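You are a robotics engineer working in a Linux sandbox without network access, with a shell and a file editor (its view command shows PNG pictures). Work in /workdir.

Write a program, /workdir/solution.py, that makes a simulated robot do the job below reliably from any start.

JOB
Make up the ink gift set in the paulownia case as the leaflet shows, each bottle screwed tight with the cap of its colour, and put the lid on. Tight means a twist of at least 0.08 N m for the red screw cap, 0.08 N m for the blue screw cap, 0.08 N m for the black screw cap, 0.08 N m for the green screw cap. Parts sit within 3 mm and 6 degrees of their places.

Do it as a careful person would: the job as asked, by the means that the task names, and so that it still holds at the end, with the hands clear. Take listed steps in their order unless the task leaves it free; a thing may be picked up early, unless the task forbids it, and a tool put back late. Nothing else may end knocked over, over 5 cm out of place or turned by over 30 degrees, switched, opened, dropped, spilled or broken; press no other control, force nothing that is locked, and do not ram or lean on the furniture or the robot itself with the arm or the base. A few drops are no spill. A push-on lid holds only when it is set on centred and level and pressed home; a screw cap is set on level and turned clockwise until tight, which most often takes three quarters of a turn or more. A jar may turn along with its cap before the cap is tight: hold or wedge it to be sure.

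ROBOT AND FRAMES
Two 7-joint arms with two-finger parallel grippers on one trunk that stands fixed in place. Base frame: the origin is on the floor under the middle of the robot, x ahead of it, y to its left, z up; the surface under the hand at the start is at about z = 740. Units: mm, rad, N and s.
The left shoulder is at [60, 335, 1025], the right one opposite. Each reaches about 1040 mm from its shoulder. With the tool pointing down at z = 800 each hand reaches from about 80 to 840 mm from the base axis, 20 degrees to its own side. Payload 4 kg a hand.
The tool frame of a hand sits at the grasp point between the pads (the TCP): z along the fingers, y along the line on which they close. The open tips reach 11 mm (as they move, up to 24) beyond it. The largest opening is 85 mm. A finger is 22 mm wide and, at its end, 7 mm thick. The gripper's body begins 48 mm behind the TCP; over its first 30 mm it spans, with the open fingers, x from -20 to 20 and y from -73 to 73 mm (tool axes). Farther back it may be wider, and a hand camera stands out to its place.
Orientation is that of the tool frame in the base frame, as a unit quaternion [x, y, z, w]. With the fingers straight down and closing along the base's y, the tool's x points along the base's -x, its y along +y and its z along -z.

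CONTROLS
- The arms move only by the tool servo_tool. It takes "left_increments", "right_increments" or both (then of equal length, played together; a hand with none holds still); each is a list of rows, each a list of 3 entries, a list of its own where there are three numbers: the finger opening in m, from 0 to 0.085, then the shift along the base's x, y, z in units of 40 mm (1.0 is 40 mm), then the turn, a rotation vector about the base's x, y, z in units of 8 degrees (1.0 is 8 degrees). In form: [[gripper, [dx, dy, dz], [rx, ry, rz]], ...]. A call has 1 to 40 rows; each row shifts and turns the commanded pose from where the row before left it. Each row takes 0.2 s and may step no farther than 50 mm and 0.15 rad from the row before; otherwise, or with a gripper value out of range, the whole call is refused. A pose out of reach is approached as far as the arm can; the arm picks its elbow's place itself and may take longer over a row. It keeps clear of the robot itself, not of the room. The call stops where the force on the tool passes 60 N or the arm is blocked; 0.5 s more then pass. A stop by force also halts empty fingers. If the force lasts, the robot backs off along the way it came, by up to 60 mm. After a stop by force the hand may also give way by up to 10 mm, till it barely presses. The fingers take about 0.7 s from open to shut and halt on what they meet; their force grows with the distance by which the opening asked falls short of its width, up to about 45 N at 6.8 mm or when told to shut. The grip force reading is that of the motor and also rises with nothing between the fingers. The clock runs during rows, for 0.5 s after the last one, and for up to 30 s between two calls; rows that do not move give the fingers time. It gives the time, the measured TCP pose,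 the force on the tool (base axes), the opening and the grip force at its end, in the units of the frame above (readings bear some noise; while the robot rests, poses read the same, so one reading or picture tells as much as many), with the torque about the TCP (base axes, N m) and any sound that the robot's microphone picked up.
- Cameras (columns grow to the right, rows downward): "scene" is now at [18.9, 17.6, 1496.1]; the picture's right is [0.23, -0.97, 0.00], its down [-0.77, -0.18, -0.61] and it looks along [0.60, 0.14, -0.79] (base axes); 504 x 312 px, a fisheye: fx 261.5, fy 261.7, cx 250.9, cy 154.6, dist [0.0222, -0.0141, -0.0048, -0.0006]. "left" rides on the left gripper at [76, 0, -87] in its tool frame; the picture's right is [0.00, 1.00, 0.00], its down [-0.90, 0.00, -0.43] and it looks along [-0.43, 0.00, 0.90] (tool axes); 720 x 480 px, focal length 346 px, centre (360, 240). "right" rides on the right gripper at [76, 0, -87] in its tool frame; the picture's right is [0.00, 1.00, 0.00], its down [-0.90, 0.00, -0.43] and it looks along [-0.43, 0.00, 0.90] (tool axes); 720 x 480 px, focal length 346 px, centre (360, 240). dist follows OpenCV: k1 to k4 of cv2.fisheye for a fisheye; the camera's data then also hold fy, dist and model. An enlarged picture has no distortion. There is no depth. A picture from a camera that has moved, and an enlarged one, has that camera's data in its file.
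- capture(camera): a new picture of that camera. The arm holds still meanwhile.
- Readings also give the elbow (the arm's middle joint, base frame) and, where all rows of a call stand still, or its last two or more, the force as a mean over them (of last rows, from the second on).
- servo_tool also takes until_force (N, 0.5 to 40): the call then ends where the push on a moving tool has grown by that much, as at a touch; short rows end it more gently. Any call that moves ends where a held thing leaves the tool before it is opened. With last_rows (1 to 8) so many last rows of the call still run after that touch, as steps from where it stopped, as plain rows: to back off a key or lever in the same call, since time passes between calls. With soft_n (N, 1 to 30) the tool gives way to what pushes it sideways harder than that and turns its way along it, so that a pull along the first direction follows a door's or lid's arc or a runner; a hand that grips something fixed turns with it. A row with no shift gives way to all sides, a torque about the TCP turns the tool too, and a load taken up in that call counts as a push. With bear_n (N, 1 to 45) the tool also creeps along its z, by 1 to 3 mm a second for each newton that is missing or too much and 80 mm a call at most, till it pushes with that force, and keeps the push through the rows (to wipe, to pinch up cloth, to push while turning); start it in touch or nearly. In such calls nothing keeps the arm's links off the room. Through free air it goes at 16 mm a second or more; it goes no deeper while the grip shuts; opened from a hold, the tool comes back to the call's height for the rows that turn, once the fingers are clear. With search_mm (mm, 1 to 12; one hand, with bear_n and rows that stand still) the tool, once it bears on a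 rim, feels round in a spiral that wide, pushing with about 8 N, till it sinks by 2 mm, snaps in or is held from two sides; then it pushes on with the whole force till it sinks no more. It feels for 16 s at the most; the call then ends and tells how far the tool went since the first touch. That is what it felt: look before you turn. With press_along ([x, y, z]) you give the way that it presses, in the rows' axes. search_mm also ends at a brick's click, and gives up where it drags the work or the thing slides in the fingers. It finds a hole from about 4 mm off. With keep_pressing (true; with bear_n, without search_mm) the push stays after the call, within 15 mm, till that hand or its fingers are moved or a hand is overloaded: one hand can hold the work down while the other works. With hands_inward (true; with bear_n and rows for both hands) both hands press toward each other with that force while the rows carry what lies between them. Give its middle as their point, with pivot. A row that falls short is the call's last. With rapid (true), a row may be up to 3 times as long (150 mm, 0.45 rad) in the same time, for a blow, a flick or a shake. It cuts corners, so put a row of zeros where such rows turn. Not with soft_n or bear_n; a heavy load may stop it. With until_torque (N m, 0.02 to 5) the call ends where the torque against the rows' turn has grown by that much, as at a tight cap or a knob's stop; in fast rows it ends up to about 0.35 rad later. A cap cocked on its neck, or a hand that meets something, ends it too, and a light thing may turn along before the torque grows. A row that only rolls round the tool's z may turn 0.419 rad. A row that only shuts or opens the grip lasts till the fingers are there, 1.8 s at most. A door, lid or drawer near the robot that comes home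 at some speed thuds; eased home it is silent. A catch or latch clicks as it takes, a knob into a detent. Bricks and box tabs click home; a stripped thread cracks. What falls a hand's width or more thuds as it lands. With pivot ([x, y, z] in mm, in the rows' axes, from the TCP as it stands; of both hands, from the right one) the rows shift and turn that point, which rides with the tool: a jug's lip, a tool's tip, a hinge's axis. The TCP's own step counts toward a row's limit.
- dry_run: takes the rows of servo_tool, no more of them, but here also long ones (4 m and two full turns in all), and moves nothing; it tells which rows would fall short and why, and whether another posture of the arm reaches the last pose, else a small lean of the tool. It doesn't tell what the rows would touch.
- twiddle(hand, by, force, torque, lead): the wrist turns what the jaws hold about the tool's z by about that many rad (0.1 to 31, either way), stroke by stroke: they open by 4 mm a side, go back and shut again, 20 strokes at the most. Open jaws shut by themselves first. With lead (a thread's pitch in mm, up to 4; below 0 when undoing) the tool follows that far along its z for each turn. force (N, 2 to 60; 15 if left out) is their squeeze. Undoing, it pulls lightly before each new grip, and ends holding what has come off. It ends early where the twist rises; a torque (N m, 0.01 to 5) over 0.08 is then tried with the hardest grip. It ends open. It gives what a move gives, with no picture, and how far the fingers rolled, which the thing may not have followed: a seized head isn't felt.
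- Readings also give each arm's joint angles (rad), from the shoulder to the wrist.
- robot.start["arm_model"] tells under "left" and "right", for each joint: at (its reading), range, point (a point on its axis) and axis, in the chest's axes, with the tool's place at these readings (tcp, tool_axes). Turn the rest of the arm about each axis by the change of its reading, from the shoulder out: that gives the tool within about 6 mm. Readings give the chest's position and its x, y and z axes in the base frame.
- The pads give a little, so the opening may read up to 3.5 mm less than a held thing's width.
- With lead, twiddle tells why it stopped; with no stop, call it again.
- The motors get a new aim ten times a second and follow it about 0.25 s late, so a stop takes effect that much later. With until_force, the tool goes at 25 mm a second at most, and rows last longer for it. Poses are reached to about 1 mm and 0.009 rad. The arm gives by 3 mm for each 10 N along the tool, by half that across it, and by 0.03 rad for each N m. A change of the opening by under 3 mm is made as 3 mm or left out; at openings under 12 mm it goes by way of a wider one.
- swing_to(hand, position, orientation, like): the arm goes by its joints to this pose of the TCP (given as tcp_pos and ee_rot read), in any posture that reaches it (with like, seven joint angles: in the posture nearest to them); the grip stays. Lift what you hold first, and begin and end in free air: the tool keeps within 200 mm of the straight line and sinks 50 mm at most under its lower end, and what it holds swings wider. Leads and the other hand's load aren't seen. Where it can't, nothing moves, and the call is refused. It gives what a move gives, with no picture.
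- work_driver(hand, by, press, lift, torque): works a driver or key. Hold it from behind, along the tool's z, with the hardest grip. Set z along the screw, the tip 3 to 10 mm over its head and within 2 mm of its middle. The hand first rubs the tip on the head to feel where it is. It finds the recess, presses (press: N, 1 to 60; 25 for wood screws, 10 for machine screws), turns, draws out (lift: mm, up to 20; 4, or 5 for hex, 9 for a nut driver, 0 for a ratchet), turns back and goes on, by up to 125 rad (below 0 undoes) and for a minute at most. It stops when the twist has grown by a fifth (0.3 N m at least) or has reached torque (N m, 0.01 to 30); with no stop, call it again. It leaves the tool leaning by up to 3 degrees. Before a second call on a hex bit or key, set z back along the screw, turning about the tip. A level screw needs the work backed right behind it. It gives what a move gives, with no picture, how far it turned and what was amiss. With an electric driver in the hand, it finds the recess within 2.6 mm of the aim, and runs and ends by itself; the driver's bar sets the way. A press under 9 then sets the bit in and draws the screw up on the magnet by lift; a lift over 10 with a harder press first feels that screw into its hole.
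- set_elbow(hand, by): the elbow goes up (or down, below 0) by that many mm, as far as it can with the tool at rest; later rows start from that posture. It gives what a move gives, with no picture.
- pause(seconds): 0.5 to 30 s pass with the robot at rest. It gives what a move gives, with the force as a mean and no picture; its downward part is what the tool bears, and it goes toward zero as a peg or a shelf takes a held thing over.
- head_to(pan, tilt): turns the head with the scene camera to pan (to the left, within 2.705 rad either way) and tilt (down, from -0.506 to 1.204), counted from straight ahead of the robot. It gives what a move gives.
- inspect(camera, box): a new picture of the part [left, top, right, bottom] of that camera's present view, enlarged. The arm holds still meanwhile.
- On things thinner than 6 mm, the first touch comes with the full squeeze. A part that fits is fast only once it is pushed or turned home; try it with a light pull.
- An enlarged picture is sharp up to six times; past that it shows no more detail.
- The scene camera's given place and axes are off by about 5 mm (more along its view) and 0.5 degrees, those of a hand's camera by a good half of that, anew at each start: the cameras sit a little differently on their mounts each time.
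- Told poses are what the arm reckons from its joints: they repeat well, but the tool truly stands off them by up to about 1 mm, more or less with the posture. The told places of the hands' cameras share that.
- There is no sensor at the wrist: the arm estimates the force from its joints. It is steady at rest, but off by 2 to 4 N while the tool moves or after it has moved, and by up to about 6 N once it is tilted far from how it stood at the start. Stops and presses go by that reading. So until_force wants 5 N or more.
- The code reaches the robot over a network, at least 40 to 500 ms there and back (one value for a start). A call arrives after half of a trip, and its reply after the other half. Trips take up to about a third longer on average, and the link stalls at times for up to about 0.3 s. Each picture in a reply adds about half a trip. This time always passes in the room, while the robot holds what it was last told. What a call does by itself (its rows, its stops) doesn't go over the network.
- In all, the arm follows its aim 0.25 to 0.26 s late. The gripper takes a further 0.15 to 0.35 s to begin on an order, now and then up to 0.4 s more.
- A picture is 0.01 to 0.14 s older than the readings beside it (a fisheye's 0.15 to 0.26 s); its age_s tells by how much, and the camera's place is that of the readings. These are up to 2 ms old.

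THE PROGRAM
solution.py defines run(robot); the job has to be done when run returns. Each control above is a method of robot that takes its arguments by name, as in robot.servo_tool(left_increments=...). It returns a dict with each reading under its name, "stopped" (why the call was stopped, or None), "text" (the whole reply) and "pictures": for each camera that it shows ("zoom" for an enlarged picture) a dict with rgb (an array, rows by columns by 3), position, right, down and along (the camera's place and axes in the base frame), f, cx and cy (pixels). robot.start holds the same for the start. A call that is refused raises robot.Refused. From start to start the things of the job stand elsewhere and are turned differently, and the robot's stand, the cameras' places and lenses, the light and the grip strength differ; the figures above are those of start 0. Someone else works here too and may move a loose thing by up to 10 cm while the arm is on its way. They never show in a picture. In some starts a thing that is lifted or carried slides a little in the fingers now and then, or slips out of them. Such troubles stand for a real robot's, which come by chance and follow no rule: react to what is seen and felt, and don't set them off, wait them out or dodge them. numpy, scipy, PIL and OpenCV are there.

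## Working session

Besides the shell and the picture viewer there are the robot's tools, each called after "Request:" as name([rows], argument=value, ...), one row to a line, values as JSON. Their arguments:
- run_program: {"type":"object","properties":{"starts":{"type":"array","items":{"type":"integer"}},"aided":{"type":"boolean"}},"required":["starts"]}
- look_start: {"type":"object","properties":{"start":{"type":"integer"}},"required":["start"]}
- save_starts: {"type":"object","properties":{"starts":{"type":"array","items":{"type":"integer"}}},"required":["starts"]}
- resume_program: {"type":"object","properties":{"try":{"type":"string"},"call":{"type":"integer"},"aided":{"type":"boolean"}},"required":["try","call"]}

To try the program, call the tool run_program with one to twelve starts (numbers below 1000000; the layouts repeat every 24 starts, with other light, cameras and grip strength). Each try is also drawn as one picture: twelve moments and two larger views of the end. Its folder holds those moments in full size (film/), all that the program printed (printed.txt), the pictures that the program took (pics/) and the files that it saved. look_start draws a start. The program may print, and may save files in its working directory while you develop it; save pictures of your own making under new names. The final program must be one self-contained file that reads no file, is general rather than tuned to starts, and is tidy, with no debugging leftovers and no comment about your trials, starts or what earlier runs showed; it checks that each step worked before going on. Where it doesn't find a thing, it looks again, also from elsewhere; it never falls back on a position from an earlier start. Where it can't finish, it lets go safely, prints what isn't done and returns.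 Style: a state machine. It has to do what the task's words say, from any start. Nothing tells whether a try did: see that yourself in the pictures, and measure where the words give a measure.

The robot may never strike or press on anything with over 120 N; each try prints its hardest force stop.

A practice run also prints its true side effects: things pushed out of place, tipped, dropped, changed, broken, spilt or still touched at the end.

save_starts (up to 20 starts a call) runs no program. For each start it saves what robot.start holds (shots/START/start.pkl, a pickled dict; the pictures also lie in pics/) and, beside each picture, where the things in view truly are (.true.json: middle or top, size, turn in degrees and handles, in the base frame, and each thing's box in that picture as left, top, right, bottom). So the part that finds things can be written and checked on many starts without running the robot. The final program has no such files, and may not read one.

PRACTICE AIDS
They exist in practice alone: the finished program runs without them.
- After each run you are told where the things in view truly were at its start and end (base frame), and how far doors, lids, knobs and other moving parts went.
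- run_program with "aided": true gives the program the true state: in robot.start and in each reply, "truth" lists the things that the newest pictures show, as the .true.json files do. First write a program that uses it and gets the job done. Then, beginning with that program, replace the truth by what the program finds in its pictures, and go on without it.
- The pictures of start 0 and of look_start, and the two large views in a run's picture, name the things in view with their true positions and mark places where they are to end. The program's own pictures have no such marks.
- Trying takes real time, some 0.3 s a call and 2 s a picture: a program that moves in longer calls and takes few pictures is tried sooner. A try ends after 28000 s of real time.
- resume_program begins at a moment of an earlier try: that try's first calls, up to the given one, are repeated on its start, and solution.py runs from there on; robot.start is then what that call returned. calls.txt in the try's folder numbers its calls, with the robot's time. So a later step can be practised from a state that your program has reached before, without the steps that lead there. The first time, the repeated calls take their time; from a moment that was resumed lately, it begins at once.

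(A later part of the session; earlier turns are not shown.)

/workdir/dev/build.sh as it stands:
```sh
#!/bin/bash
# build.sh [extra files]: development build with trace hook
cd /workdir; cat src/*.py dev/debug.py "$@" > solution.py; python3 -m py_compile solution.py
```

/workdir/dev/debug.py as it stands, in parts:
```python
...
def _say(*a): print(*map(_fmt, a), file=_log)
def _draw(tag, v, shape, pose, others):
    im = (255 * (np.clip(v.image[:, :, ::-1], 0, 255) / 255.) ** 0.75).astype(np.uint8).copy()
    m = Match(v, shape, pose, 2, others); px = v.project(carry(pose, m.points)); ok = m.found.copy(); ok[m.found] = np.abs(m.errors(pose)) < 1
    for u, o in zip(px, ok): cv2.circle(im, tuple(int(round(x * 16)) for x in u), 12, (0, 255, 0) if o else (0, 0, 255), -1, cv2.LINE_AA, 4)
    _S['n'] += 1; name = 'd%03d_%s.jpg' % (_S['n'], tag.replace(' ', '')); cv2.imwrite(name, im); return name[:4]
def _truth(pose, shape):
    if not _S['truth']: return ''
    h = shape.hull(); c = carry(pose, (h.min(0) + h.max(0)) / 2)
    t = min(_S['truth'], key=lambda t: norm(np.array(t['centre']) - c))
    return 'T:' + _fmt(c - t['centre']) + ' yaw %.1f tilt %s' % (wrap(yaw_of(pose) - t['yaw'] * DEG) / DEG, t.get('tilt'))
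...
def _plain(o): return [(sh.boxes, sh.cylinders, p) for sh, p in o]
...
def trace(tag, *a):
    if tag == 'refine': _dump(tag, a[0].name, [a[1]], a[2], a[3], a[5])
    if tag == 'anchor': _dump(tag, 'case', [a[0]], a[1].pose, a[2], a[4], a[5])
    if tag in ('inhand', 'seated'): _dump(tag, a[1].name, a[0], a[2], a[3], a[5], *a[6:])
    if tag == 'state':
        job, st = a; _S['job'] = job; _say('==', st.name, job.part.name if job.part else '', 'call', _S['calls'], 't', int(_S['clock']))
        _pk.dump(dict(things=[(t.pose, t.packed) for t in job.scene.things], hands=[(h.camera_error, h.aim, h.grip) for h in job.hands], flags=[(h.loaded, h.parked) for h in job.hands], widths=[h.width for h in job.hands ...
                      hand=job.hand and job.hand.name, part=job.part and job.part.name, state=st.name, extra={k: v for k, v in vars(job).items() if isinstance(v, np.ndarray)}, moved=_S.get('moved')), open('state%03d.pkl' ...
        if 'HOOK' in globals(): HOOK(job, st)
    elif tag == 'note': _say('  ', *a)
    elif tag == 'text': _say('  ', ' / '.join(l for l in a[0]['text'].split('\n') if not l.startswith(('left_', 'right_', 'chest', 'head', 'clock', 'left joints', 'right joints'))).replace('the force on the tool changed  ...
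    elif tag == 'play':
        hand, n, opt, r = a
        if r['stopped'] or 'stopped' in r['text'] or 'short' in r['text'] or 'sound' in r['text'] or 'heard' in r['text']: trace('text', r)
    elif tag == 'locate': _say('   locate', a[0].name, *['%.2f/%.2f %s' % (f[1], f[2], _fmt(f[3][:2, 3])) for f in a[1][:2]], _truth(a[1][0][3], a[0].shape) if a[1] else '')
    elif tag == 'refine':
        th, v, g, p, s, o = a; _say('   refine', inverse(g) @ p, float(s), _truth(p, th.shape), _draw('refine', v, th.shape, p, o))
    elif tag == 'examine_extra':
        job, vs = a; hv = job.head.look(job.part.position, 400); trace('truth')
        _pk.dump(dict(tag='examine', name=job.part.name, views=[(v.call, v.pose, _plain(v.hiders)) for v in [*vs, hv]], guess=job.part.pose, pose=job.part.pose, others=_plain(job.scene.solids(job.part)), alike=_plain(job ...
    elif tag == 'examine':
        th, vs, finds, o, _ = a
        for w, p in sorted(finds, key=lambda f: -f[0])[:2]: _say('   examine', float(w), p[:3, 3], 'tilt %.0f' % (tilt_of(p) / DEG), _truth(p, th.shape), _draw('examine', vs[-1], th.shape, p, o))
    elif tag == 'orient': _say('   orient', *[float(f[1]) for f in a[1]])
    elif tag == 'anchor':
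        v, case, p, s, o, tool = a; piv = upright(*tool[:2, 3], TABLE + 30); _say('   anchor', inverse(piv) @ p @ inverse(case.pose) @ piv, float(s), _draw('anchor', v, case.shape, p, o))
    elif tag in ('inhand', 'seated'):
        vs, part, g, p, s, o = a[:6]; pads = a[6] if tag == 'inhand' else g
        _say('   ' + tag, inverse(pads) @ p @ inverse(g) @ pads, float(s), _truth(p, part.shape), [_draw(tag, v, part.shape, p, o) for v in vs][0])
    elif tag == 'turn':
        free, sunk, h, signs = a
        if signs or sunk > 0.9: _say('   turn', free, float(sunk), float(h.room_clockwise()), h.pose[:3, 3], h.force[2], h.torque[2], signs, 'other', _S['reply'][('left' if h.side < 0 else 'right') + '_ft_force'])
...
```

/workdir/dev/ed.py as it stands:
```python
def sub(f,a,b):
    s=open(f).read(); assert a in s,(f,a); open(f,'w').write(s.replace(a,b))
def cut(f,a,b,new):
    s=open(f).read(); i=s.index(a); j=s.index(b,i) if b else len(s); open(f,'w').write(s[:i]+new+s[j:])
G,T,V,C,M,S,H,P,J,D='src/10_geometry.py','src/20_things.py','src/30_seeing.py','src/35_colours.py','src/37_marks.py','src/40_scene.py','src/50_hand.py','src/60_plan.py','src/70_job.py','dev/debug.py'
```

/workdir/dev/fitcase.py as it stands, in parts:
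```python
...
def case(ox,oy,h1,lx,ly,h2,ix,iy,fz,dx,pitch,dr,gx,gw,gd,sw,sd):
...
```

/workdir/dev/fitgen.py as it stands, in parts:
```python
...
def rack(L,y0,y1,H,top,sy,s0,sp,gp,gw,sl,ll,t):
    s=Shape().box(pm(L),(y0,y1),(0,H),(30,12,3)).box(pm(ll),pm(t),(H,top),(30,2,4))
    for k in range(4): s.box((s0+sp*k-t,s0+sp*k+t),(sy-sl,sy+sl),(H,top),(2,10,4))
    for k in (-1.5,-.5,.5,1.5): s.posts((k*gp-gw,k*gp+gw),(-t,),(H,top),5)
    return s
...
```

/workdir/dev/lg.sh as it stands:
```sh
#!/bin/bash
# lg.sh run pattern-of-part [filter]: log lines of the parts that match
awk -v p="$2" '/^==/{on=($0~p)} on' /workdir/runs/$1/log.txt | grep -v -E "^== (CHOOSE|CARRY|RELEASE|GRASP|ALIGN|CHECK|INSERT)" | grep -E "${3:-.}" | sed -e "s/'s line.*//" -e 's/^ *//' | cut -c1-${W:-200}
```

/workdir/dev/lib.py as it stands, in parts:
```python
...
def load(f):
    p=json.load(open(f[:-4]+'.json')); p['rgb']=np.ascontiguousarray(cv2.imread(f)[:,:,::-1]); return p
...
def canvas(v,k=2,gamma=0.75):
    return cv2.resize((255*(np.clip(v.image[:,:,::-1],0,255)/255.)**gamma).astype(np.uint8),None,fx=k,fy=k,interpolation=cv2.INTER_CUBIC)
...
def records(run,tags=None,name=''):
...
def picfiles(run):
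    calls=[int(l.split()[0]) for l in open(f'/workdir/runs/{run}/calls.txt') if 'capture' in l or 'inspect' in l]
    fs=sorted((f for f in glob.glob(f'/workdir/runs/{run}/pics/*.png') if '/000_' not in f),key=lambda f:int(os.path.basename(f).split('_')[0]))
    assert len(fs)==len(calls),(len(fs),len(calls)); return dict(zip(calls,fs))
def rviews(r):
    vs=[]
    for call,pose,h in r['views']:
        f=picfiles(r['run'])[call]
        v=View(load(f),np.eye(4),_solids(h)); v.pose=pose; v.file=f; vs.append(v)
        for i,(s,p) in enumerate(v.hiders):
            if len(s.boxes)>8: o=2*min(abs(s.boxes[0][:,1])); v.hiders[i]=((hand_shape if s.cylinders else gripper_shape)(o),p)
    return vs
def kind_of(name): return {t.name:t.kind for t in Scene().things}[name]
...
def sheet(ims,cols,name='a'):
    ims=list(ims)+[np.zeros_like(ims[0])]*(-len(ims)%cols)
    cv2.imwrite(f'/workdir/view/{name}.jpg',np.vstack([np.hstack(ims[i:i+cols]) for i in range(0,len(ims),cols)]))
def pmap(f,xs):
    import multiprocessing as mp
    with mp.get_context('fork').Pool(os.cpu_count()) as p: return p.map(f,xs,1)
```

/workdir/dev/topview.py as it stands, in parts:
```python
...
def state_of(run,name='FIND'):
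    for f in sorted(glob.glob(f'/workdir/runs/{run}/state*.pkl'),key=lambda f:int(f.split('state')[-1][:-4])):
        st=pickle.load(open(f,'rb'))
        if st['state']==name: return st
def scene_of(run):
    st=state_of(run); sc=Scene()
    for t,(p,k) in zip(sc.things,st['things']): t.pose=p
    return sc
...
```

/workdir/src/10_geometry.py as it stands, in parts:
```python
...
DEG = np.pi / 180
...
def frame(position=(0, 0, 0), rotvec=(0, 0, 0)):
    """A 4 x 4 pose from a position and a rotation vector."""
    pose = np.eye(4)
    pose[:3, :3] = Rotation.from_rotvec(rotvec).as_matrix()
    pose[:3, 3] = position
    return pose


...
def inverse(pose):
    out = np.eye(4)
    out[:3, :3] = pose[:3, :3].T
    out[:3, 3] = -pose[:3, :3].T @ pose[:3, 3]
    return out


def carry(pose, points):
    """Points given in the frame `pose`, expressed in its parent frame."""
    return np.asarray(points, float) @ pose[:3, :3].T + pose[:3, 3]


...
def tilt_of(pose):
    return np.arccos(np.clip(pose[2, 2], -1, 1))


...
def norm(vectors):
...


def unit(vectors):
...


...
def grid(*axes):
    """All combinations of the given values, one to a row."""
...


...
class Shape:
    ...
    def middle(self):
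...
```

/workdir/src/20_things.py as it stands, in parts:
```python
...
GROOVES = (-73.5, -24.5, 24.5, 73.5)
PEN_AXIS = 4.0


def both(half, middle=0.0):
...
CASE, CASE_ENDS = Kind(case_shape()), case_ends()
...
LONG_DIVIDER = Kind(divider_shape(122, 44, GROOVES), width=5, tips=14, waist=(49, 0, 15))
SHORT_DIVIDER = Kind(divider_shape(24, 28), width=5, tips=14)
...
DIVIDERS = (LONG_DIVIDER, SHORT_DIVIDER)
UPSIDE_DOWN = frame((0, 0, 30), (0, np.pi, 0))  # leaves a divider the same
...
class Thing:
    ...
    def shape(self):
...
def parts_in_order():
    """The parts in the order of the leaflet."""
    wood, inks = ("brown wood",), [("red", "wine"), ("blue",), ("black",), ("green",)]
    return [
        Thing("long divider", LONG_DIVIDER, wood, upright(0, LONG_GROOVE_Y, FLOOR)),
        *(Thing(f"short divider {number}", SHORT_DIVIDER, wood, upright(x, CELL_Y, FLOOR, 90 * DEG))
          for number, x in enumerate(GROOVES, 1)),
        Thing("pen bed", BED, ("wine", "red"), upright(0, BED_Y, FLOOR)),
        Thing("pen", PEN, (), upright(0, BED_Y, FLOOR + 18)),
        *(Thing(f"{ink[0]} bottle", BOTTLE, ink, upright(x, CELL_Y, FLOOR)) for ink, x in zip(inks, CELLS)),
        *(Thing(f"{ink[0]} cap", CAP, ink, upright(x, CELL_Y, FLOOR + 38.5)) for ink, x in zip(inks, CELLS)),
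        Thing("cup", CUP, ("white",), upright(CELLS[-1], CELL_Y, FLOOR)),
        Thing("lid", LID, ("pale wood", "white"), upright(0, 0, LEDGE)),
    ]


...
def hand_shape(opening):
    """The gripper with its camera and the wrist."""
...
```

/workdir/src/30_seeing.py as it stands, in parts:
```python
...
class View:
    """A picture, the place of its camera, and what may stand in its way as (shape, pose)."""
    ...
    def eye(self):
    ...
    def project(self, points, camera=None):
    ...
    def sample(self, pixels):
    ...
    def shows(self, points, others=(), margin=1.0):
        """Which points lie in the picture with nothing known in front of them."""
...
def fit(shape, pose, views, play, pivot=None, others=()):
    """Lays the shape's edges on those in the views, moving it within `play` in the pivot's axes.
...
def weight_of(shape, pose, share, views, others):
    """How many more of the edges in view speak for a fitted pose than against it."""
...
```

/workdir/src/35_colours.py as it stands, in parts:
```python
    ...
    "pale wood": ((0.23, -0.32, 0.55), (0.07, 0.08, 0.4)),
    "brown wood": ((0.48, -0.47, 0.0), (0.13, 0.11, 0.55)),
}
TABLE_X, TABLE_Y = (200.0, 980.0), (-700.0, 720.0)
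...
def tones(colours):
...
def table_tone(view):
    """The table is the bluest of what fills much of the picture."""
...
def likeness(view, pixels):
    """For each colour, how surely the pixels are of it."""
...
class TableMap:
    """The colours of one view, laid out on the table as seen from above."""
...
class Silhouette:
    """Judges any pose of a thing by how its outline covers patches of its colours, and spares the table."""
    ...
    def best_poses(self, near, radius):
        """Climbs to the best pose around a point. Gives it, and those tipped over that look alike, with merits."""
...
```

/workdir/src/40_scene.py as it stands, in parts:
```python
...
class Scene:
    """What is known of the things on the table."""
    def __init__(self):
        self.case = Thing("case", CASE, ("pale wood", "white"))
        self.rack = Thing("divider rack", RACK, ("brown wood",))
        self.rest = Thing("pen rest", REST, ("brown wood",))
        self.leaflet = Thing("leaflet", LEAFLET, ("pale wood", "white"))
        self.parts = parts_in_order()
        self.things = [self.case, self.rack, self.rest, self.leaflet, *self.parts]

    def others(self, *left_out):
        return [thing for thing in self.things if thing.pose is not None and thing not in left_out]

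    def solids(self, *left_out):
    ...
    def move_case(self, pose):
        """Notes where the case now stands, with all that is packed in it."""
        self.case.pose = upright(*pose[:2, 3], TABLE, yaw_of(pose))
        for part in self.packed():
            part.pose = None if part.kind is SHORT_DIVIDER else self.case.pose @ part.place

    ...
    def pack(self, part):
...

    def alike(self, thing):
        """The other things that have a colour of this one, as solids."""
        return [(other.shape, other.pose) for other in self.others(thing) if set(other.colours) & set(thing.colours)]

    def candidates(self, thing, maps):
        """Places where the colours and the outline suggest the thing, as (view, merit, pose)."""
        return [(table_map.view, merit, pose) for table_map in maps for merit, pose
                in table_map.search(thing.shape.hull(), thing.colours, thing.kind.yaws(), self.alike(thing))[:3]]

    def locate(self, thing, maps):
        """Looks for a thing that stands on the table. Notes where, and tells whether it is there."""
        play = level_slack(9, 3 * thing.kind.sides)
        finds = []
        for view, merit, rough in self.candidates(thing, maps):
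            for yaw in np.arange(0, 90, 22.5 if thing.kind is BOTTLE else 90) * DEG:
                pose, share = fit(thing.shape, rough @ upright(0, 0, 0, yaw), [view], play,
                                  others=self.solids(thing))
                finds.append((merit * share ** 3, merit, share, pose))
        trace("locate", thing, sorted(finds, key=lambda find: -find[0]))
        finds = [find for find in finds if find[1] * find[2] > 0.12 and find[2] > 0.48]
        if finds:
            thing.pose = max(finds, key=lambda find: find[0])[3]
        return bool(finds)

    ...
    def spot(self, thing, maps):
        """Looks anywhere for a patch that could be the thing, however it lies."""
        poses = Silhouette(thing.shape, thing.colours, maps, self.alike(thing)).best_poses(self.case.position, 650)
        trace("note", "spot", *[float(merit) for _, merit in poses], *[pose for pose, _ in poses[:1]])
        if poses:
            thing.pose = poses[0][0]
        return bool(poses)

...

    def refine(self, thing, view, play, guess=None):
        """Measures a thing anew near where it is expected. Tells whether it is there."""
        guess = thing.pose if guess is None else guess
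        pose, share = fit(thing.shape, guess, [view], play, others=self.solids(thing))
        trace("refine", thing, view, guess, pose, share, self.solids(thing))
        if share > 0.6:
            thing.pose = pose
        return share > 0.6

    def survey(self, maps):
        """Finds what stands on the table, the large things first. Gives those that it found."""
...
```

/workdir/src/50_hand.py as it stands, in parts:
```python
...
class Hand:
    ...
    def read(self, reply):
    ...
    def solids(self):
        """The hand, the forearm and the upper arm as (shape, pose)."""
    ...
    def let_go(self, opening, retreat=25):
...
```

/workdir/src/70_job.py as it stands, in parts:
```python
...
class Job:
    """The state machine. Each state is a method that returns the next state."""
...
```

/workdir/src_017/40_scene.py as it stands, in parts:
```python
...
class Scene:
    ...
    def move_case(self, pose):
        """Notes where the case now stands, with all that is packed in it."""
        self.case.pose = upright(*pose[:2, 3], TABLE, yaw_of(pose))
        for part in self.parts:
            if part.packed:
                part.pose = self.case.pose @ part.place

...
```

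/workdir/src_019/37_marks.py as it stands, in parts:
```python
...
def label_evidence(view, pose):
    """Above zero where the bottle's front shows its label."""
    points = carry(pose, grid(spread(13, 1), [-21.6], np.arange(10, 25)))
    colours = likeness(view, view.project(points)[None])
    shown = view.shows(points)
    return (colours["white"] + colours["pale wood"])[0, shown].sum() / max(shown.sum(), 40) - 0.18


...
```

```bash
cd /workdir; for s in 10 15 21; do echo "#### $s"; W=200 dev/lg.sh 021_start$s "divider" | grep -v -E "^(rough|anchor|register|ends|inhand|dip|seated|locate)"; done
```

```text
#### 10
== FIND long divider call 58 t 102
refine [-2.54 -1.24 -0.50 0.00 0.00 -0.01] 0.87 T:[-0.50 0.63 -0.60] yaw -0.2 tilt 0 d001
grasp left [710.5 406.6 785.3] -89.24 [-0.01 -0.00 0.00] True
refine [0.00 0.08 0.04 -0.00 0.00 -0.22] 0.86 T:[-0.42 0.63 -0.56] yaw -0.5 tilt 0 d002
closed 4.70 [-0.30 0.20 0.60] [0.03 0.07 0.23 0.16 -0.00 0.11]
== PRESENT long divider call 73 t 138

SLIP [528.4 366.8 811.9 0.25 -0.13 -89.8]
== EXAMINE long divider call 74 t 141
TRUTH long divider [575.0, 383.0, 755.0] -89.00 0
examine 353.18 [575.7 383.3 739.0] tilt 1 T:[0.41 0.26 -0.98] yaw 179.5 tilt 0 d003
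examine 345.14 [575.1 383.3 769.0] tilt 179 T:[0.41 0.29 -1.00] yaw 10.8 tilt 0 d004
grasp left [575.0 383.2 776.9] -89.46 [-1.12 0.14 0.00] True
refine [0.88 0.06 0.04 -0.00 -0.00 -0.07] 0.97 T:[0.34 1.14 -0.95] yaw 179.5 tilt 0 d005
closed 4.70 [-0.70 0.00 0.70] [0.28 -0.21 0.52 -0.07 0.06 0.18]
== PRESENT long divider call 103 t 191
front -0.09
front 0.43
down 0.26 [-0.09 0.01 0.08 0.10 -0.09 0.10] [-2.30 0.20 6.70] [-0.06 -0.32 -0.12]
== FIND short divider 1 call 142 t 244
refine [-1.52 1.70 -0.02 0.00 -0.00 0.04] 0.98 T:[0.03 0.18 -0.14] yaw -0.2 tilt 0 d040
grasp left [665.0 495.2 785.8] -179.19 [-0.01 0.01 0.00] True
refine [0.29 0.48 0.02 -0.00 -0.00 -0.57] 0.85 T:[0.31 0.66 -0.12] yaw -0.8 tilt 0 d041
closed 4.70 [2.00 -1.20 2.10] [0.41 0.64 -0.20 0.22 0.01 0.22]
== PRESENT short divider 1 call 154 t 263

SLIP [409.9 123.7 816.1 -0.14 -0.14 -115.2]
== EXAMINE short divider 1 call 155 t 268
TRUTH short divider [412.0, 157.0, 742.0] -100.00 90
TRUTH short divider [666.0, 436.0, 763.0] 1.00 0
TRUTH short divider [667.0, 376.0, 763.0] 1.00 0
TRUTH short divider [668.0, 316.0, 763.0] 1.00 0
examine 330.72 [426.5 154.5 741.2] tilt 88 T:[-0.30 0.16 -0.37] yaw -0.4 tilt 90 d042
examine 310.80 [396.9 159.9 742.1] tilt 92 T:[-0.33 0.23 -0.39] yaw 0.1 tilt 90 d043
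grasp left [411.7 157.2 760.5] 169.78 [-0.00 0.00 0.00] False
refine [-0.03 -0.23 0.09 0.00 0.00 0.13] 0.92 T:[-0.38 0.21 -0.59] yaw -0.3 tilt 90 d044
closed 48.00 [1.10 0.90 3.30] [-0.26 0.10 1.22 -0.13 -0.00 0.23]
== HAND_OVER short divider 1 call 181 t 316
handover [0.15 0.43 0.00 2.07 -1.10 0.88 -0.88] [0.40 0.47 0.00 1.98 -1.20 0.76 0.54]
refine [0.60 0.54 -1.55 -0.55 0.00 -0.27] 0.94 T:[0.60 1.12 -0.87] yaw -0.3 tilt 46 d045
closed 5.30 [-2.20 0.10 0.50] [-0.10 0.04 0.06 -0.30 0.08 -0.14]
== PRESENT short divider 1 call 196 t 344
front 1.00
down 1.75 [0.01 0.13 1.60 0.16 0.35 0.33] [-1.00 -2.10 5.50] [0.06 -0.09 0.01]
#### 15
== FIND long divider call 57 t 100
refine [0.34 -2.71 0.16 -0.00 0.00 0.23] 0.93 T:[-0.89 0.15 0.20] yaw -0.2 tilt 0 d001
grasp left [719.1 259.2 786.1] 98.77 [0.01 -0.00 0.00] True
refine [1.15 0.01 -0.05 0.00 0.00 -0.03] 0.92 T:[-0.71 -0.99 0.15] yaw -0.3 tilt 0 d002
closed 4.80 [0.10 0.30 0.20] [0.09 0.03 0.42 -0.00 0.16 -0.23]
== PRESENT long divider call 67 t 125

SLIP [553.7 -100.1 812.7 -0.12 0.26 -89.8]
== EXAMINE long divider call 68 t 130
TRUTH long divider [571.0, -73.0, 777.0] -90.00 8
examine 77.47 [565.3 -97.1 772.2] tilt 89 T:[9.29 -23.8 -4.68] yaw -179.7 tilt 8 d003
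examine 30.93 [592.8 -101.7 775.2] tilt 112 T:[7.92 -28.2 -7.43] yaw 172.1 tilt 8 d004
grasp right [579.4 -50.1 793.2] -88.91 [-0.00 6.00 -0.00] False
refine [-0.01 -0.70 0.40 0.00 -0.02 -0.75] 0.90 T:[9.70 -23.8 -5.38] yaw 179.6 tilt 8 d005
NOT TAKEN 23.20 [0.00 -0.30 1.10] [-0.39 -0.47 0.73 -0.12 -0.10 0.14]
== EXAMINE long divider call 95 t 176
TRUTH long divider [578.0, -74.0, 773.0] -95.00 53
examine 216.53 [592.2 -76.0 777.8] tilt 118 T:[1.20 0.16 -2.33] yaw -13.9 tilt 53 d006
examine 111.71 [565.8 -71.1 763.9] tilt 73 T:[2.03 1.01 -4.59] yaw 6.4 tilt 53 d007
grasp right [575.2 -24.2 792.9] -99.33 [-28.3 0.00 0.00] False
refine [0.33 0.33 -0.99 -0.00 0.01 0.11] 0.94 T:[0.21 0.61 -2.46] yaw -174.7 tilt 53 d008
closed 30.00 [0.20 0.10 0.70] [0.00 -0.02 0.18 0.10 0.24 0.07]
== HAND_OVER long divider call 120 t 220
handover [0.47 0.43 0.00 2.04 -1.27 0.74 -2.60] [0.08 0.46 0.00 2.02 -1.04 0.96 0.50]
refine [-0.27 3.67 -0.80 0.14 -1.90 -0.08] 0.97 T:[1.82 -1.40 0.41] yaw -177.2 tilt 38 d009
closed 5.20 [-1.90 -2.50 -1.40] [-0.03 -0.21 0.02 -0.54 0.04 -0.16]
== PRESENT long divider call 138 t 259
front -0.09
front 0.38
down 0.09 [0.04 0.09 0.01 0.04 -0.03 0.08] [-1.00 0.80 6.50] [0.15 -0.07 0.27]
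== FIND short divider 1 call 174 t 306
refine [-3.33 -0.42 0.04 -0.00 -0.00 0.07] 0.95 T:[-0.38 0.45 0.07] yaw -0.4 tilt 0 d044
grasp left [661.6 341.4 786.0] -171.38 [0.00 0.01 -0.00] True
refine [-0.09 -0.48 0.06 -0.00 -0.00 -0.43] 0.85 T:[-0.40 -0.04 0.13] yaw -0.8 tilt 0 d045
closed 4.80 [-0.50 -0.10 1.10] [0.06 0.25 -0.15 0.11 0.02 -0.04]
== PRESENT short divider 1 call 185 t 323

SLIP [486.7 284.1 812.8 -0.01 0.10 -33.4]
== EXAMINE short divider 1 call 186 t 326
TRUTH short divider [510.0, 280.0, 755.0] -31.00 0
TRUTH short divider [671.0, 282.0, 763.0] 9.00 0
TRUTH short divider [680.0, 223.0, 763.0] 9.00 0
examine 323.55 [509.2 279.8 740.1] tilt 1 T:[-0.70 -0.34 0.09] yaw -179.5 tilt 0 d046
examine 313.51 [509.3 279.6 770.2] tilt 180 T:[-0.73 -0.36 0.21] yaw -124.4 tilt 0 d047
grasp left [509.4 279.4 778.0] 149.51 [0.40 -0.50 0.00] True
refine [0.17 0.09 0.01 0.01 0.00 0.16] 0.90 T:[-0.89 -0.33 0.11] yaw -179.3 tilt 0 d048
closed 4.80 [-0.80 0.30 0.70] [-0.10 0.01 -0.03 -0.18 0.02 0.17]
== PRESENT short divider 1 call 210 t 366
front 1.00
down -0.51 [0.74 -0.39 -0.59 -0.30 -0.15 0.03] [-0.90 -0.40 4.90] [-0.08 0.08 0.06]
#### 21
== FIND long divider call 55 t 94
refine [1.33 0.56 -0.09 -0.00 0.00 -0.05] 0.93 T:[-0.26 -0.29 -0.14] yaw -0.2 tilt 0 d001
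grasp left [708.7 284.7 785.8] 96.76 [0.01 0.00 0.00] True
refine [-0.00 0.12 0.05 -0.00 -0.00 0.03] 0.96 T:[-0.14 -0.28 -0.09] yaw -0.2 tilt 0 d002
closed 4.80 [-0.10 1.30 3.20] [0.27 0.08 -0.44 0.17 0.01 -0.15]
== PRESENT long divider call 65 t 121

SLIP [621.8 57.3 812.0 0.12 0.12 -88.2]
== EXAMINE long divider call 66 t 124
TRUTH long divider [632.0, 104.0, 755.0] -87.00 0
examine -69.56 [497.5 -6.92 764.9] tilt 105 T:[78.0 -46.8 -4.08] yaw -30.1 tilt 0 d003
examine -117.70 [525.8 -2.51 756.2] tilt 70 T:[77.7 -42.7 -3.61] yaw -32.9 tilt 0 d004
== SEARCH long divider call 82 t 148
slots 0.47 0.92 0.88 0.87 0.90
== FIND long divider call 90 t 160
refine [-0.36 -6.92 -0.13 0.00 0.00 -0.29] 0.66 T:[40.0 -23.9 -0.24] yaw -90.4 tilt 0 d005
grasp left [701.0 285.1 785.7] 96.64 [0.00 0.00 -0.00] True
refine [-0.00 1.59 0.00 -0.00 -0.00 0.06] 0.50 T:[41.6 -23.7 -0.24] yaw -90.3 tilt 0 d006
== EXAMINE long divider call 96 t 182
TRUTH long divider [632.0, 104.0, 755.0] -87.00 0
== SEARCH long divider call 112 t 208
SKIPPED
== FIND short divider 1 call 112 t 208
refine [1.00 -1.21 0.02 -0.00 -0.00 0.04] 0.96 T:[0.55 -0.43 -0.09] yaw -0.0 tilt 0 d007
grasp left [654.5 368.6 785.8] -173.03 [-0.00 0.00 0.00] True
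refine [-0.21 -0.13 0.04 0.00 -0.00 -0.59] 0.95 T:[0.36 -0.58 -0.05] yaw -0.6 tilt 0 d008
closed 4.80 [1.50 1.40 3.30] [-0.18 0.26 0.03 0.11 0.01 0.27]
== PRESENT short divider 1 call 123 t 226

SLIP [520.0 281.2 813.8 0.11 -0.47 -29.7]
== EXAMINE short divider 1 call 124 t 229
TRUTH short divider [592.0, 303.0, 755.0] -15.00 0
TRUTH short divider [661.0, 309.0, 763.0] 7.00 0
TRUTH short divider [668.0, 250.0, 763.0] 7.00 0
TRUTH short divider [676.0, 190.0, 763.0] 7.00 0
examine 274.34 [592.0 303.4 740.1] tilt 1 T:[-0.06 0.01 0.07] yaw 0.1 tilt 0 d009
examine 263.72 [591.9 302.7 770.2] tilt 179 T:[-0.04 -0.04 0.19] yaw -5.2 tilt 0 d010
grasp left [591.8 302.5 778.0] 165.13 [1.35 -0.11 0.00] True
refine [-0.05 0.12 -0.04 -0.01 -0.00 -0.19] 0.99 T:[-0.08 0.15 0.04] yaw -0.1 tilt 0 d011
closed 4.80 [1.40 1.50 1.50] [0.55 -0.37 0.15 0.09 0.05 -0.00]
== PRESENT short divider 1 call 148 t 268
front 1.00
down 1.17 [0.42 -0.11 1.12 0.11 -0.12 0.24] [-2.50 1.70 11.0] [0.04 0.14 0.00]
```

```bash
cd /workdir && cat > dev/t_gain.py <<'E'
exec(open('/workdir/dev/lib.py').read())
ims=[]
for a in sys.argv[1:]:
    run,k=a.split(':'); r=records(run,['examine'])[int(k)]; th={t.name:t for t in Scene().things}[r['name']]
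    vs=rviews(r); row=[];row2=[]
    for v in vs:
        im=canvas(v,1); h,w=im.shape[:2]; pix=np.dstack(np.meshgrid(np.arange(w),np.arange(h))).astype(float)
        L=likeness(v,pix); own=sum(L[c] for c in th.colours)+0*L['table']
        row.append(cv2.resize(im,(480,320))); row2.append(cv2.resize(np.uint8(255*np.dstack([L['table']*.6,own,own])),(480,320)))
    ims+=row+(row2 if th.colours else [])
sheet(ims,4,'gain')
E
python3 dev/t_gain.py 021_start21:0 021_start15:0
```

```text
(no output)
```

View /workdir/view/gain.jpg

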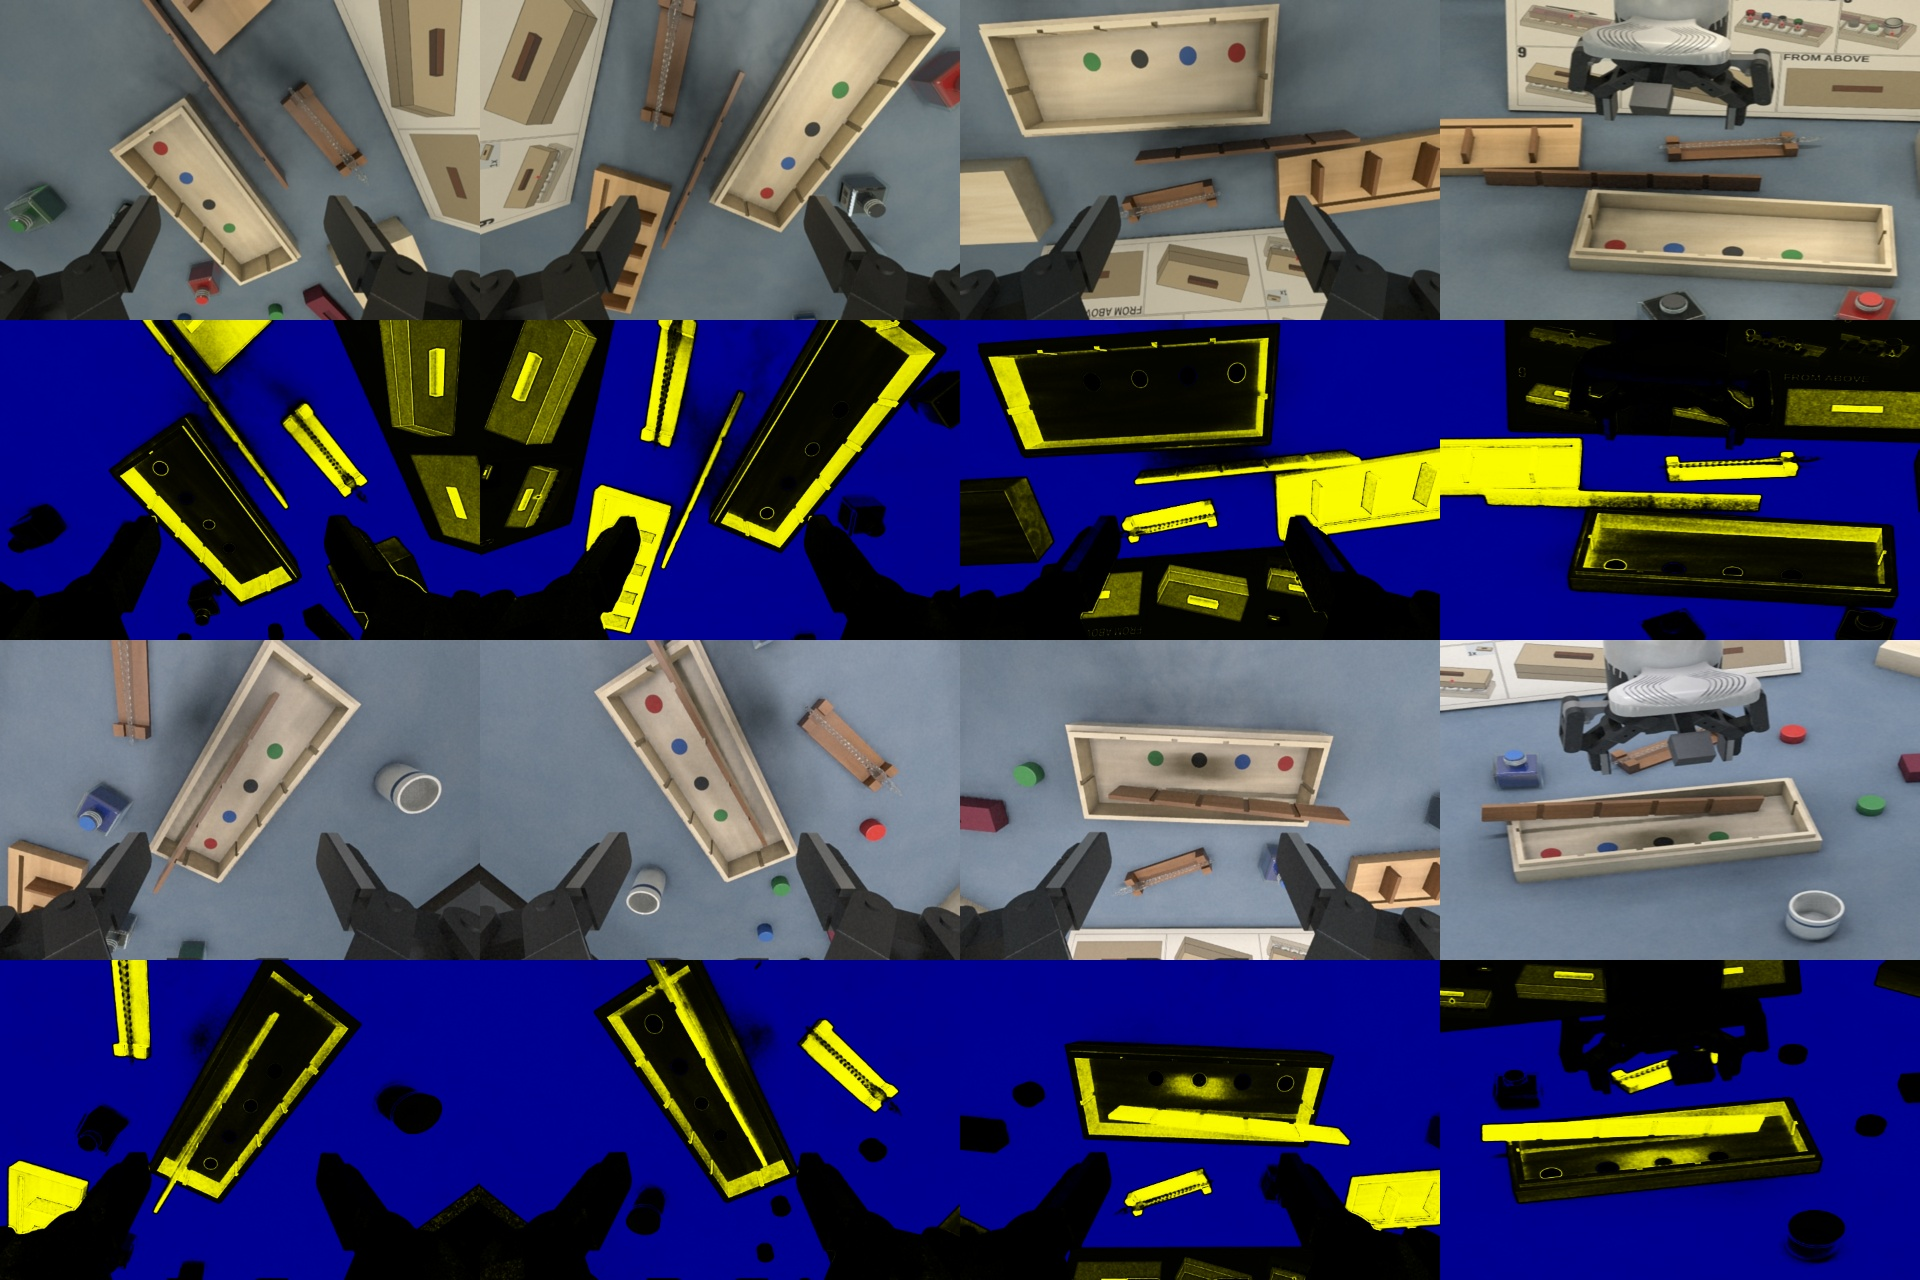

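```bash
cd /workdir && cat > dev/t_tones.py <<'E'
exec(open('/workdir/dev/topview.py').read().split("if __name__")[0])
def samp(v,pose,pts,others):
    p=carry(pose,pts); p=p[v.shows(p,others,-0.05)]
    if len(p)<4: return []
    t=tones(v.sample(v.project(p)[None])[0])-table_tone(v); return list(t[np.random.default_rng(0).choice(len(t),6)])
def one(run):
    D=collections.defaultdict(list); sc=scene_of(run)
    for r in records(run,['refine','inhand','seated'],'divider')[::2]:
        sh=kind_of(r['name']).shape; o=r['others']+[(sh,r['pose'])]
        for v in rviews(r):
            xs=np.r_[-19,-16,16,19] if 'short' in r['name'] else np.r_[-100,-90,-50,-40,40,50,90,100]
            D['divtop']+=samp(v,r['pose'],grid(xs,[0],[30]),o)
            e=unit(carry(inverse(r['pose']),v.eye))
            if abs(e[1])>0.15: D['divside']+=samp(v,r['pose'],grid(xs,[-2.5,2.5],[12,16,20]),o)
    for r in records(run,['anchor'])[:6]+records(run,['inhand'],'long')[:1]:
        v=rviews(r)[-1]; cp=sc.case.pose; o=r['others']+[(CASE.shape,cp)]+([(LONG_DIVIDER.shape,r['pose'])] if r['tag']=='inhand' else [])
        D['wall']+=samp(v,cp,np.vstack([grid([-120,120],[-30,-20,20,30],[15,22]),grid([-100,-50,0,50,100],[-42,42],[15,22])]),o)*3
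        D['floor']+=samp(v,cp,grid([-100,-50,-25,0,25,50,100],[15,25],[5]),o)
    for r in records(run,['refine'],'divider')[::2]:
        v=rviews(r)[0]; D['rack']+=samp(v,sc.rack.pose,grid([-110,-60,0,60,110],[-20,0,-46],[17,9]),r['others']+[(kind_of(r['name']).shape,r['pose'])])
    for r in records(run,['refine'],'rest'):
        v=rviews(r)[0]; D['rest']+=samp(v,r['pose'],grid([-54,54],[-11,11],[18]),[])
    return D
R=pmap(one,[os.path.basename(r) for r in sorted(glob.glob('runs/019*'))])
im=np.full((600,1200,3),255,np.uint8)
for k,c in dict(divtop=(0,0,255),divside=(200,0,200),wall=(0,160,0),floor=(200,200,0),rack=(255,0,0),rest=(0,0,0)).items():
    t=np.array(sum((d[k] for d in R),[])); print(k,len(t),np.median(t,0),t.std(0),'r+b',np.percentile(t[:,0]+t[:,1],[5,50,95]))
    for p in t:
        cv2.circle(im,(int(p[0]*600),int(-p[1]*600)),2,c,-1); cv2.circle(im,(900+int((p[0]+p[1])*600),300-int(p[2]*200)),2,c,-1)
cv2.imwrite('view/tones.png',im)
E
export OMP_NUM_THREADS=1 OPENBLAS_NUM_THREADS=1; python3 dev/t_tones.py
```

```text
divtop 912 [ 0.47 -0.43 -0.27] [0.04 0.05 0.26] r+b [-0.08  0.04  0.09]
divside 600 [ 0.48 -0.51 -0.88] [0.07 0.13 0.2 ] r+b [-0.21 -0.04  0.07]
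wall 1512 [ 0.28 -0.41 -0.25] [0.03 0.04 0.2 ] r+b [-0.16 -0.12 -0.09]
floor 420 [ 0.22 -0.34 -0.21] [0.01 0.04 0.26] r+b [-0.16 -0.12 -0.04]
rack 402 [ 0.39 -0.48  0.17] [0.06 0.1  0.21] r+b [-0.14 -0.09  0.01]
rest 36 [ 0.45 -0.39 -0.21] [0.04 0.06 0.16] r+b [0.03 0.06 0.1 ]
```

View /workdir/view/tones.png

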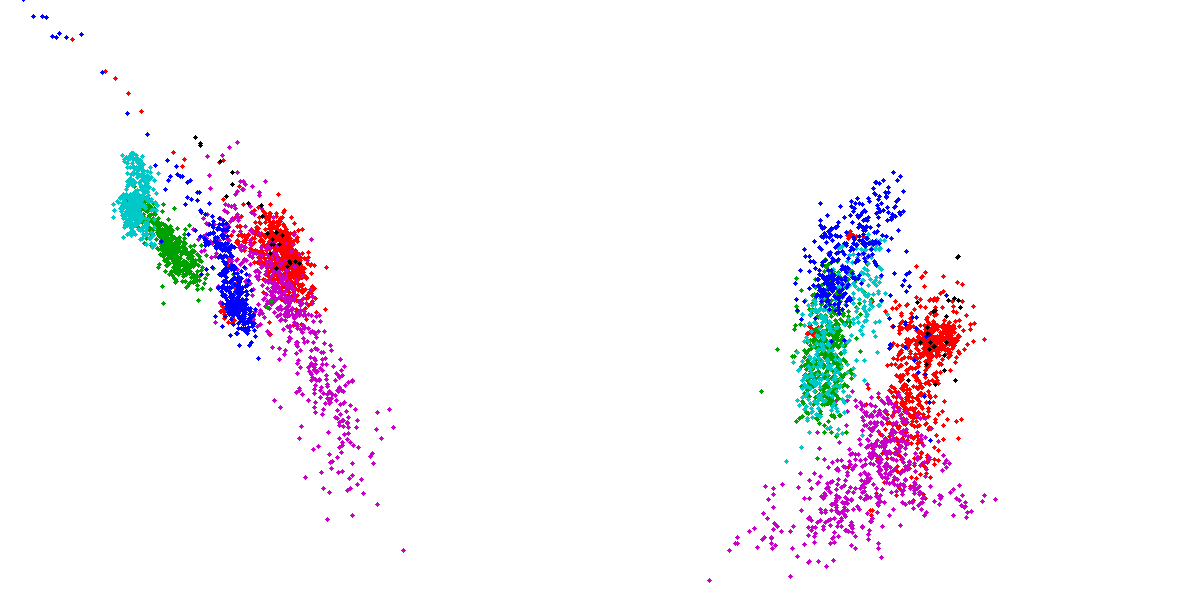

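```bash
cd /workdir && cat > dev/t_over.py <<'E'
exec(open('/workdir/dev/topview.py').read().split("if __name__")[0])
def one(run):
    global trace
    st=state_of(run,'FIND'); old=scene_of(run); sc=Scene(); log=[]
    def trace(tag,*a):
        if tag=='locate': log.append((a[0],a[1][0][1:3] if a[1] else (0,0)))
    first=min(int(f.split('state')[-1][:-4]) for f in glob.glob(f'runs/{run}/state*.pkl') if pickle.load(open(f,'rb'))['state']=='FIND')
    fs=[f for c,f in picfiles(run).items() if c<=first]
    sc.locate(sc.case,[TableMap(View(load(fs[0]),np.eye(4),[]))]); sc.case.pose=old.case.pose
    hid=[(hand_shape(85),a) for e,a,g in st['hands']]
    maps=[TableMap(View(load(f),st['head'],hid)) for f in fs[-3:]]
    sc.survey(maps)
    o={t.name:t for t in old.things}
    def d(t): return '' if t.pose is not None and o[t.name].pose is not None and norm(t.position-o[t.name].position)<4 else '!'
    return run[4:]+' '+' '.join('%s%s %02d/%02d'%(d(t),t.name.split()[-1][:3],m*100,s*100) for t,(m,s) in log)+' leaf%s'%d(sc.leaflet)
print('\n'.join(pmap(one,[os.path.basename(r) for a in sys.argv[1:] for r in sorted(glob.glob(f'runs/{a}*'))])))
E
export OMP_NUM_THREADS=1 OPENBLAS_NUM_THREADS=1; python3 dev/t_over.py 019 | head -4; python3 - <<'E'
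exec(open('dev/ed.py').read())
sub(C,'''    "brown wood": ((0.48, -0.47, 0.0), (0.13, 0.11, 0.55)),
''','''    "shaded pale wood": ((0.27, -0.39, -0.25), (0.05, 0.07, 0.35)),
    "beech": ((0.39, -0.48, 0.25), (0.07, 0.1, 0.35)),
    "walnut": ((0.48, -0.43, -0.3), (0.09, 0.09, 0.38)),
    "shaded walnut": ((0.49, -0.55, -0.9), (0.09, 0.16, 0.3)),
''')
sub(T,"PEN_AXIS = 4.0\n",'PEN_AXIS = 4.0\nPALE, WALNUT = ("pale wood", "shaded pale wood", "white"), ("walnut", "shaded walnut")\n')
sub(T,'''    wood, inks = ("brown wood",), [''','''    inks = [''')
sub(T,"_DIVIDER, wood,","_DIVIDER, WALNUT,")
sub(T,'LID, ("pale wood", "white")','LID, PALE')
sub(S,'("pale wood", "white")','PALE')
sub(S,'RACK, ("brown wood",)','RACK, ("beech",)')
sub(S,'REST, ("brown wood",)','REST, WALNUT')
sub(M,'(colours["white"] + colours["pale wood"])[0, shown]','sum(colours[name] for name in PALE)[0, shown]')
E
python3 dev/t_over.py 019 017
```

```text
start10 cas 69/69 lid 78/90 rac 77/84 bed 83/82 res 50/74 bot 42/66 bot 48/80 bot 45/79 bot 42/69 cup 58/91 cap 87/99 cap 87/97 cap 64/94 cap 84/92 leaf
start11 cas 63/67 lid 72/96 rac 81/91 bed 80/83 res 51/98 bot 65/79 bot 63/76 bot 43/84 bot 49/79 cup 47/91 cap 88/99 cap 87/98 cap 66/95 cap 84/99 leaf
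start12 cas 65/70 lid 70/94 rac 72/76 bed 75/81 res 50/99 bot 52/77 bot 64/73 bot 52/74 bot 50/67 cup 52/89 cap 87/99 cap 46/89 cap 62/96 cap 82/98 leaf
start15 cas 71/69 lid 77/92 rac 71/89 bed 80/91 res 50/93 bot 62/71 bot 56/76 bot 53/75 bot 53/82 cup 56/91 cap 86/99 cap 87/97 cap 59/95 cap 84/98 leaf
start10 cas 76/69 lid 80/90 rac 44/83 bed 83/82 res 43/74 bot 40/66 bot 48/80 bot 45/79 bot 42/69 cup 58/91 cap 87/99 cap 87/97 cap 64/94 cap 84/92 leaf
start11 cas 73/67 lid 75/96 rac 41/91 bed 80/83 res 47/97 bot 65/79 bot 63/76 bot 43/84 bot 49/79 cup 47/91 cap 88/99 cap 87/98 cap 66/95 cap 84/99 leaf
start12 cas 74/70 lid 73/94 rac 40/76 bed 75/81 res 36/99 bot 50/77 bot 64/73 bot 52/74 bot 50/67 cup 52/89 cap 87/99 cap 46/89 cap 62/96 cap 82/98 leaf
start15 cas 80/69 lid 79/92 rac 40/88 bed 80/91 res 42/93 bot 62/71 bot 56/76 bot 53/75 bot 53/82 cup 56/91 cap 86/99 cap 87/97 cap 59/95 cap 84/98 leaf
start17 cas 69/61 lid 76/94 rac 43/86 bed 80/82 res 37/96 bot 53/63 bot 62/69 bot 54/73 bot 45/76 cup 41/78 cap 86/98 cap 86/98 cap 61/93 cap 82/98 leaf
start19 cas 76/70 lid 80/88 rac 43/62 bed 82/73 res 37/96 bot 59/64 bot 38/61 bot 51/67 bot 42/76 cup 52/65 cap 86/95 cap 88/98 cap 60/93 cap 83/98 leaf
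start20 cas 77/61 lid 78/95 rac 47/81 bed 81/83 res 41/90 bot 58/71 bot 53/74 bot 49/72 bot 53/76 cup 60/90 cap 87/99 cap 90/95 cap 65/95 cap 49/89 leaf
start21 cas 71/74 lid 71/95 rac 44/88 bed 80/85 res 47/96 bot 54/78 bot 60/78 bot 52/80 bot 50/76 cup 41/87 cap 84/96 cap 85/89 cap 63/94 cap 82/99 leaf
start22 cas 77/71 lid 76/97 rac 42/83 bed 82/83 res 36/88 bot 51/56 bot 36/72 bot 51/76 bot 46/69 cup 60/76 cap 88/98 cap 88/94 cap 69/93 cap 85/97 leaf
start23 cas 77/65 lid 70/88 rac 44/88 bed 83/84 res 37/88 bot 53/60 bot 47/80 bot 51/71 bot 42/69 cup 49/78 cap 85/99 cap 90/93 cap 70/95 cap 86/97 leaf
start8 cas 76/62 lid 57/95 rac 45/88 bed 84/92 res 33/96 bot 56/68 bot 45/82 bot 50/81 bot 42/73 cup 63/91 cap 85/99 cap 88/97 cap 60/94 cap 84/98 leaf
start9 cas 70/70 lid 77/96 rac 41/90 bed 84/93 res 46/97 bot 61/82 bot 54/70 bot 57/65 bot 46/76 cup 36/86 cap 85/98 cap 88/98 cap 65/96 cap 83/98 leaf
start13 cas 77/71 lid 74/93 rac 44/69 bed 81/84 res 41/74 bot 56/66 bot 64/74 bot 49/77 bot 52/71 cup 45/88 cap 84/99 cap 88/95 cap 60/87 cap 84/97 leaf
start14 cas 78/62 lid 78/90 rac 41/79 bed 78/84 res 43/95 bot 63/81 bot 45/80 bot 51/66 bot 48/74 cup 60/74 cap 88/97 cap 88/98 cap 63/92 cap 85/98 leaf
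start4 cas 72/62 lid 76/93 rac 34/86 bed 78/82 res 34/91 bot 62/72 bot 57/81 bot 44/74 bot 50/65 cup 67/74 cap 87/99 cap 91/98 cap 67/96 cap 82/94 leaf
start5 cas 72/71 lid 73/99 rac 41/87 bed 81/79 res 44/97 bot 53/59 bot 45/64 bot 49/69 bot 47/71 cup 55/59 cap 85/96 cap 88/98 cap 59/93 cap 79/97 leaf
start6 cas 75/64 lid 72/97 rac 36/79 bed 83/91 res 43/96 bot 63/79 bot 59/75 bot 50/67 bot 51/79 cup 53/75 cap 85/99 cap 84/98 cap 59/96 cap 83/98 leaf
start7 cas 73/68 lid 77/96 rac 45/90 bed 83/85 res 45/98 bot 59/77 bot 51/69 bot 60/67 bot 53/77 cup 52/90 cap 84/99 cap 88/99 cap 41/93 cap 83/86 leaf
```

```bash
cd /workdir && python3 - <<'E'
exec(open('dev/ed.py').read())
sub(S,'RACK, ("beech",)','RACK, ("beech", *WALNUT)')
sub(S,'''        return [thing for thing in self.things if thing.pose is not None and thing not in left_out]
''','''        """The things whose places are known. Packed short dividers count as part of the case."""
        return [thing for thing in self.things if thing.pose is not None and thing not in left_out
                and not (thing.packed and thing.kind is SHORT_DIVIDER)]
''')
sub(S,"part.pose = None if part.kind is SHORT_DIVIDER else self.case.pose @ part.place","part.pose = self.case.pose @ part.place")
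cut(S,"    def alike(self","    def candidates",'''    def alike(self, thing, how=any):
        """The other things of whose colours this one has any, or all, as solids."""
        return [(other.shape, other.pose) for other in self.things if other is not thing and other.pose is not None
                and how(colour in thing.colours for colour in other.colours)]

''')
sub(S,"maps, self.alike(thing)).best_poses(self.case.position, 650)","maps, self.alike(thing, all)).best_poses(self.case.position, 650)")
cut(S,'''        finds = []
        for pose, _ in Silhouette''',"    def refine(",'''        known, best, most = self.alike(thing, all), None, 0
        for _ in range(4):
            rough = Silhouette(shape, thing.colours, maps, known).best_poses(thing.position, 220)
            for pose, _ in rough:
                for _ in range(2):
                    pose, share = fit(shape, pose, views, play, pose @ frame(shape.middle()), others)
                weight = weight_of(shape, pose, share, views, others)
                trace("examine", thing, views, pose, share, weight, others)
                if weight > most:
                    best, most, sure = pose, weight, share > 0.75
            if not rough or most and sure:
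                break
            known.append((shape, rough[0][0]))
        if most:
            thing.pose = best @ UPSIDE_DOWN if thing.kind in DIVIDERS and best[2, 2] < 0 else best
        return most > 0

''')
cut(D,"        th, vs, finds, o, _ = a","    elif tag == 'orient'","""        th, vs, p, s, w, o = a
        if w > 0: _say('   examine', float(s), int(w), p[:3, 3], 'tilt %.0f' % (tilt_of(p) / DEG), _truth(p, th.shape), _draw('examine', vs[-1], th.shape, p, o))
""")
sub(D,"alike=_plain(job.scene.alike(job.part))","things=[(t.pose, t.packed) for t in job.scene.things]")
E
cat > dev/x_cfg.py <<'E'
CHANCE = lambda name: 1.0 if name in ('long divider', 'pen bed', 'pen', 'cup', 'lid') else 0.5
WANT = lambda name: not name.startswith(('green'))
_screw0 = Job.screw
def _screw1(job):
    state = _screw0(job); job.let_go(8); return job.pack()
Job.screw = _screw1
E
dev/build.sh dev/x_drop.py dev/x_cfg.py
```

```text
(no output)
```

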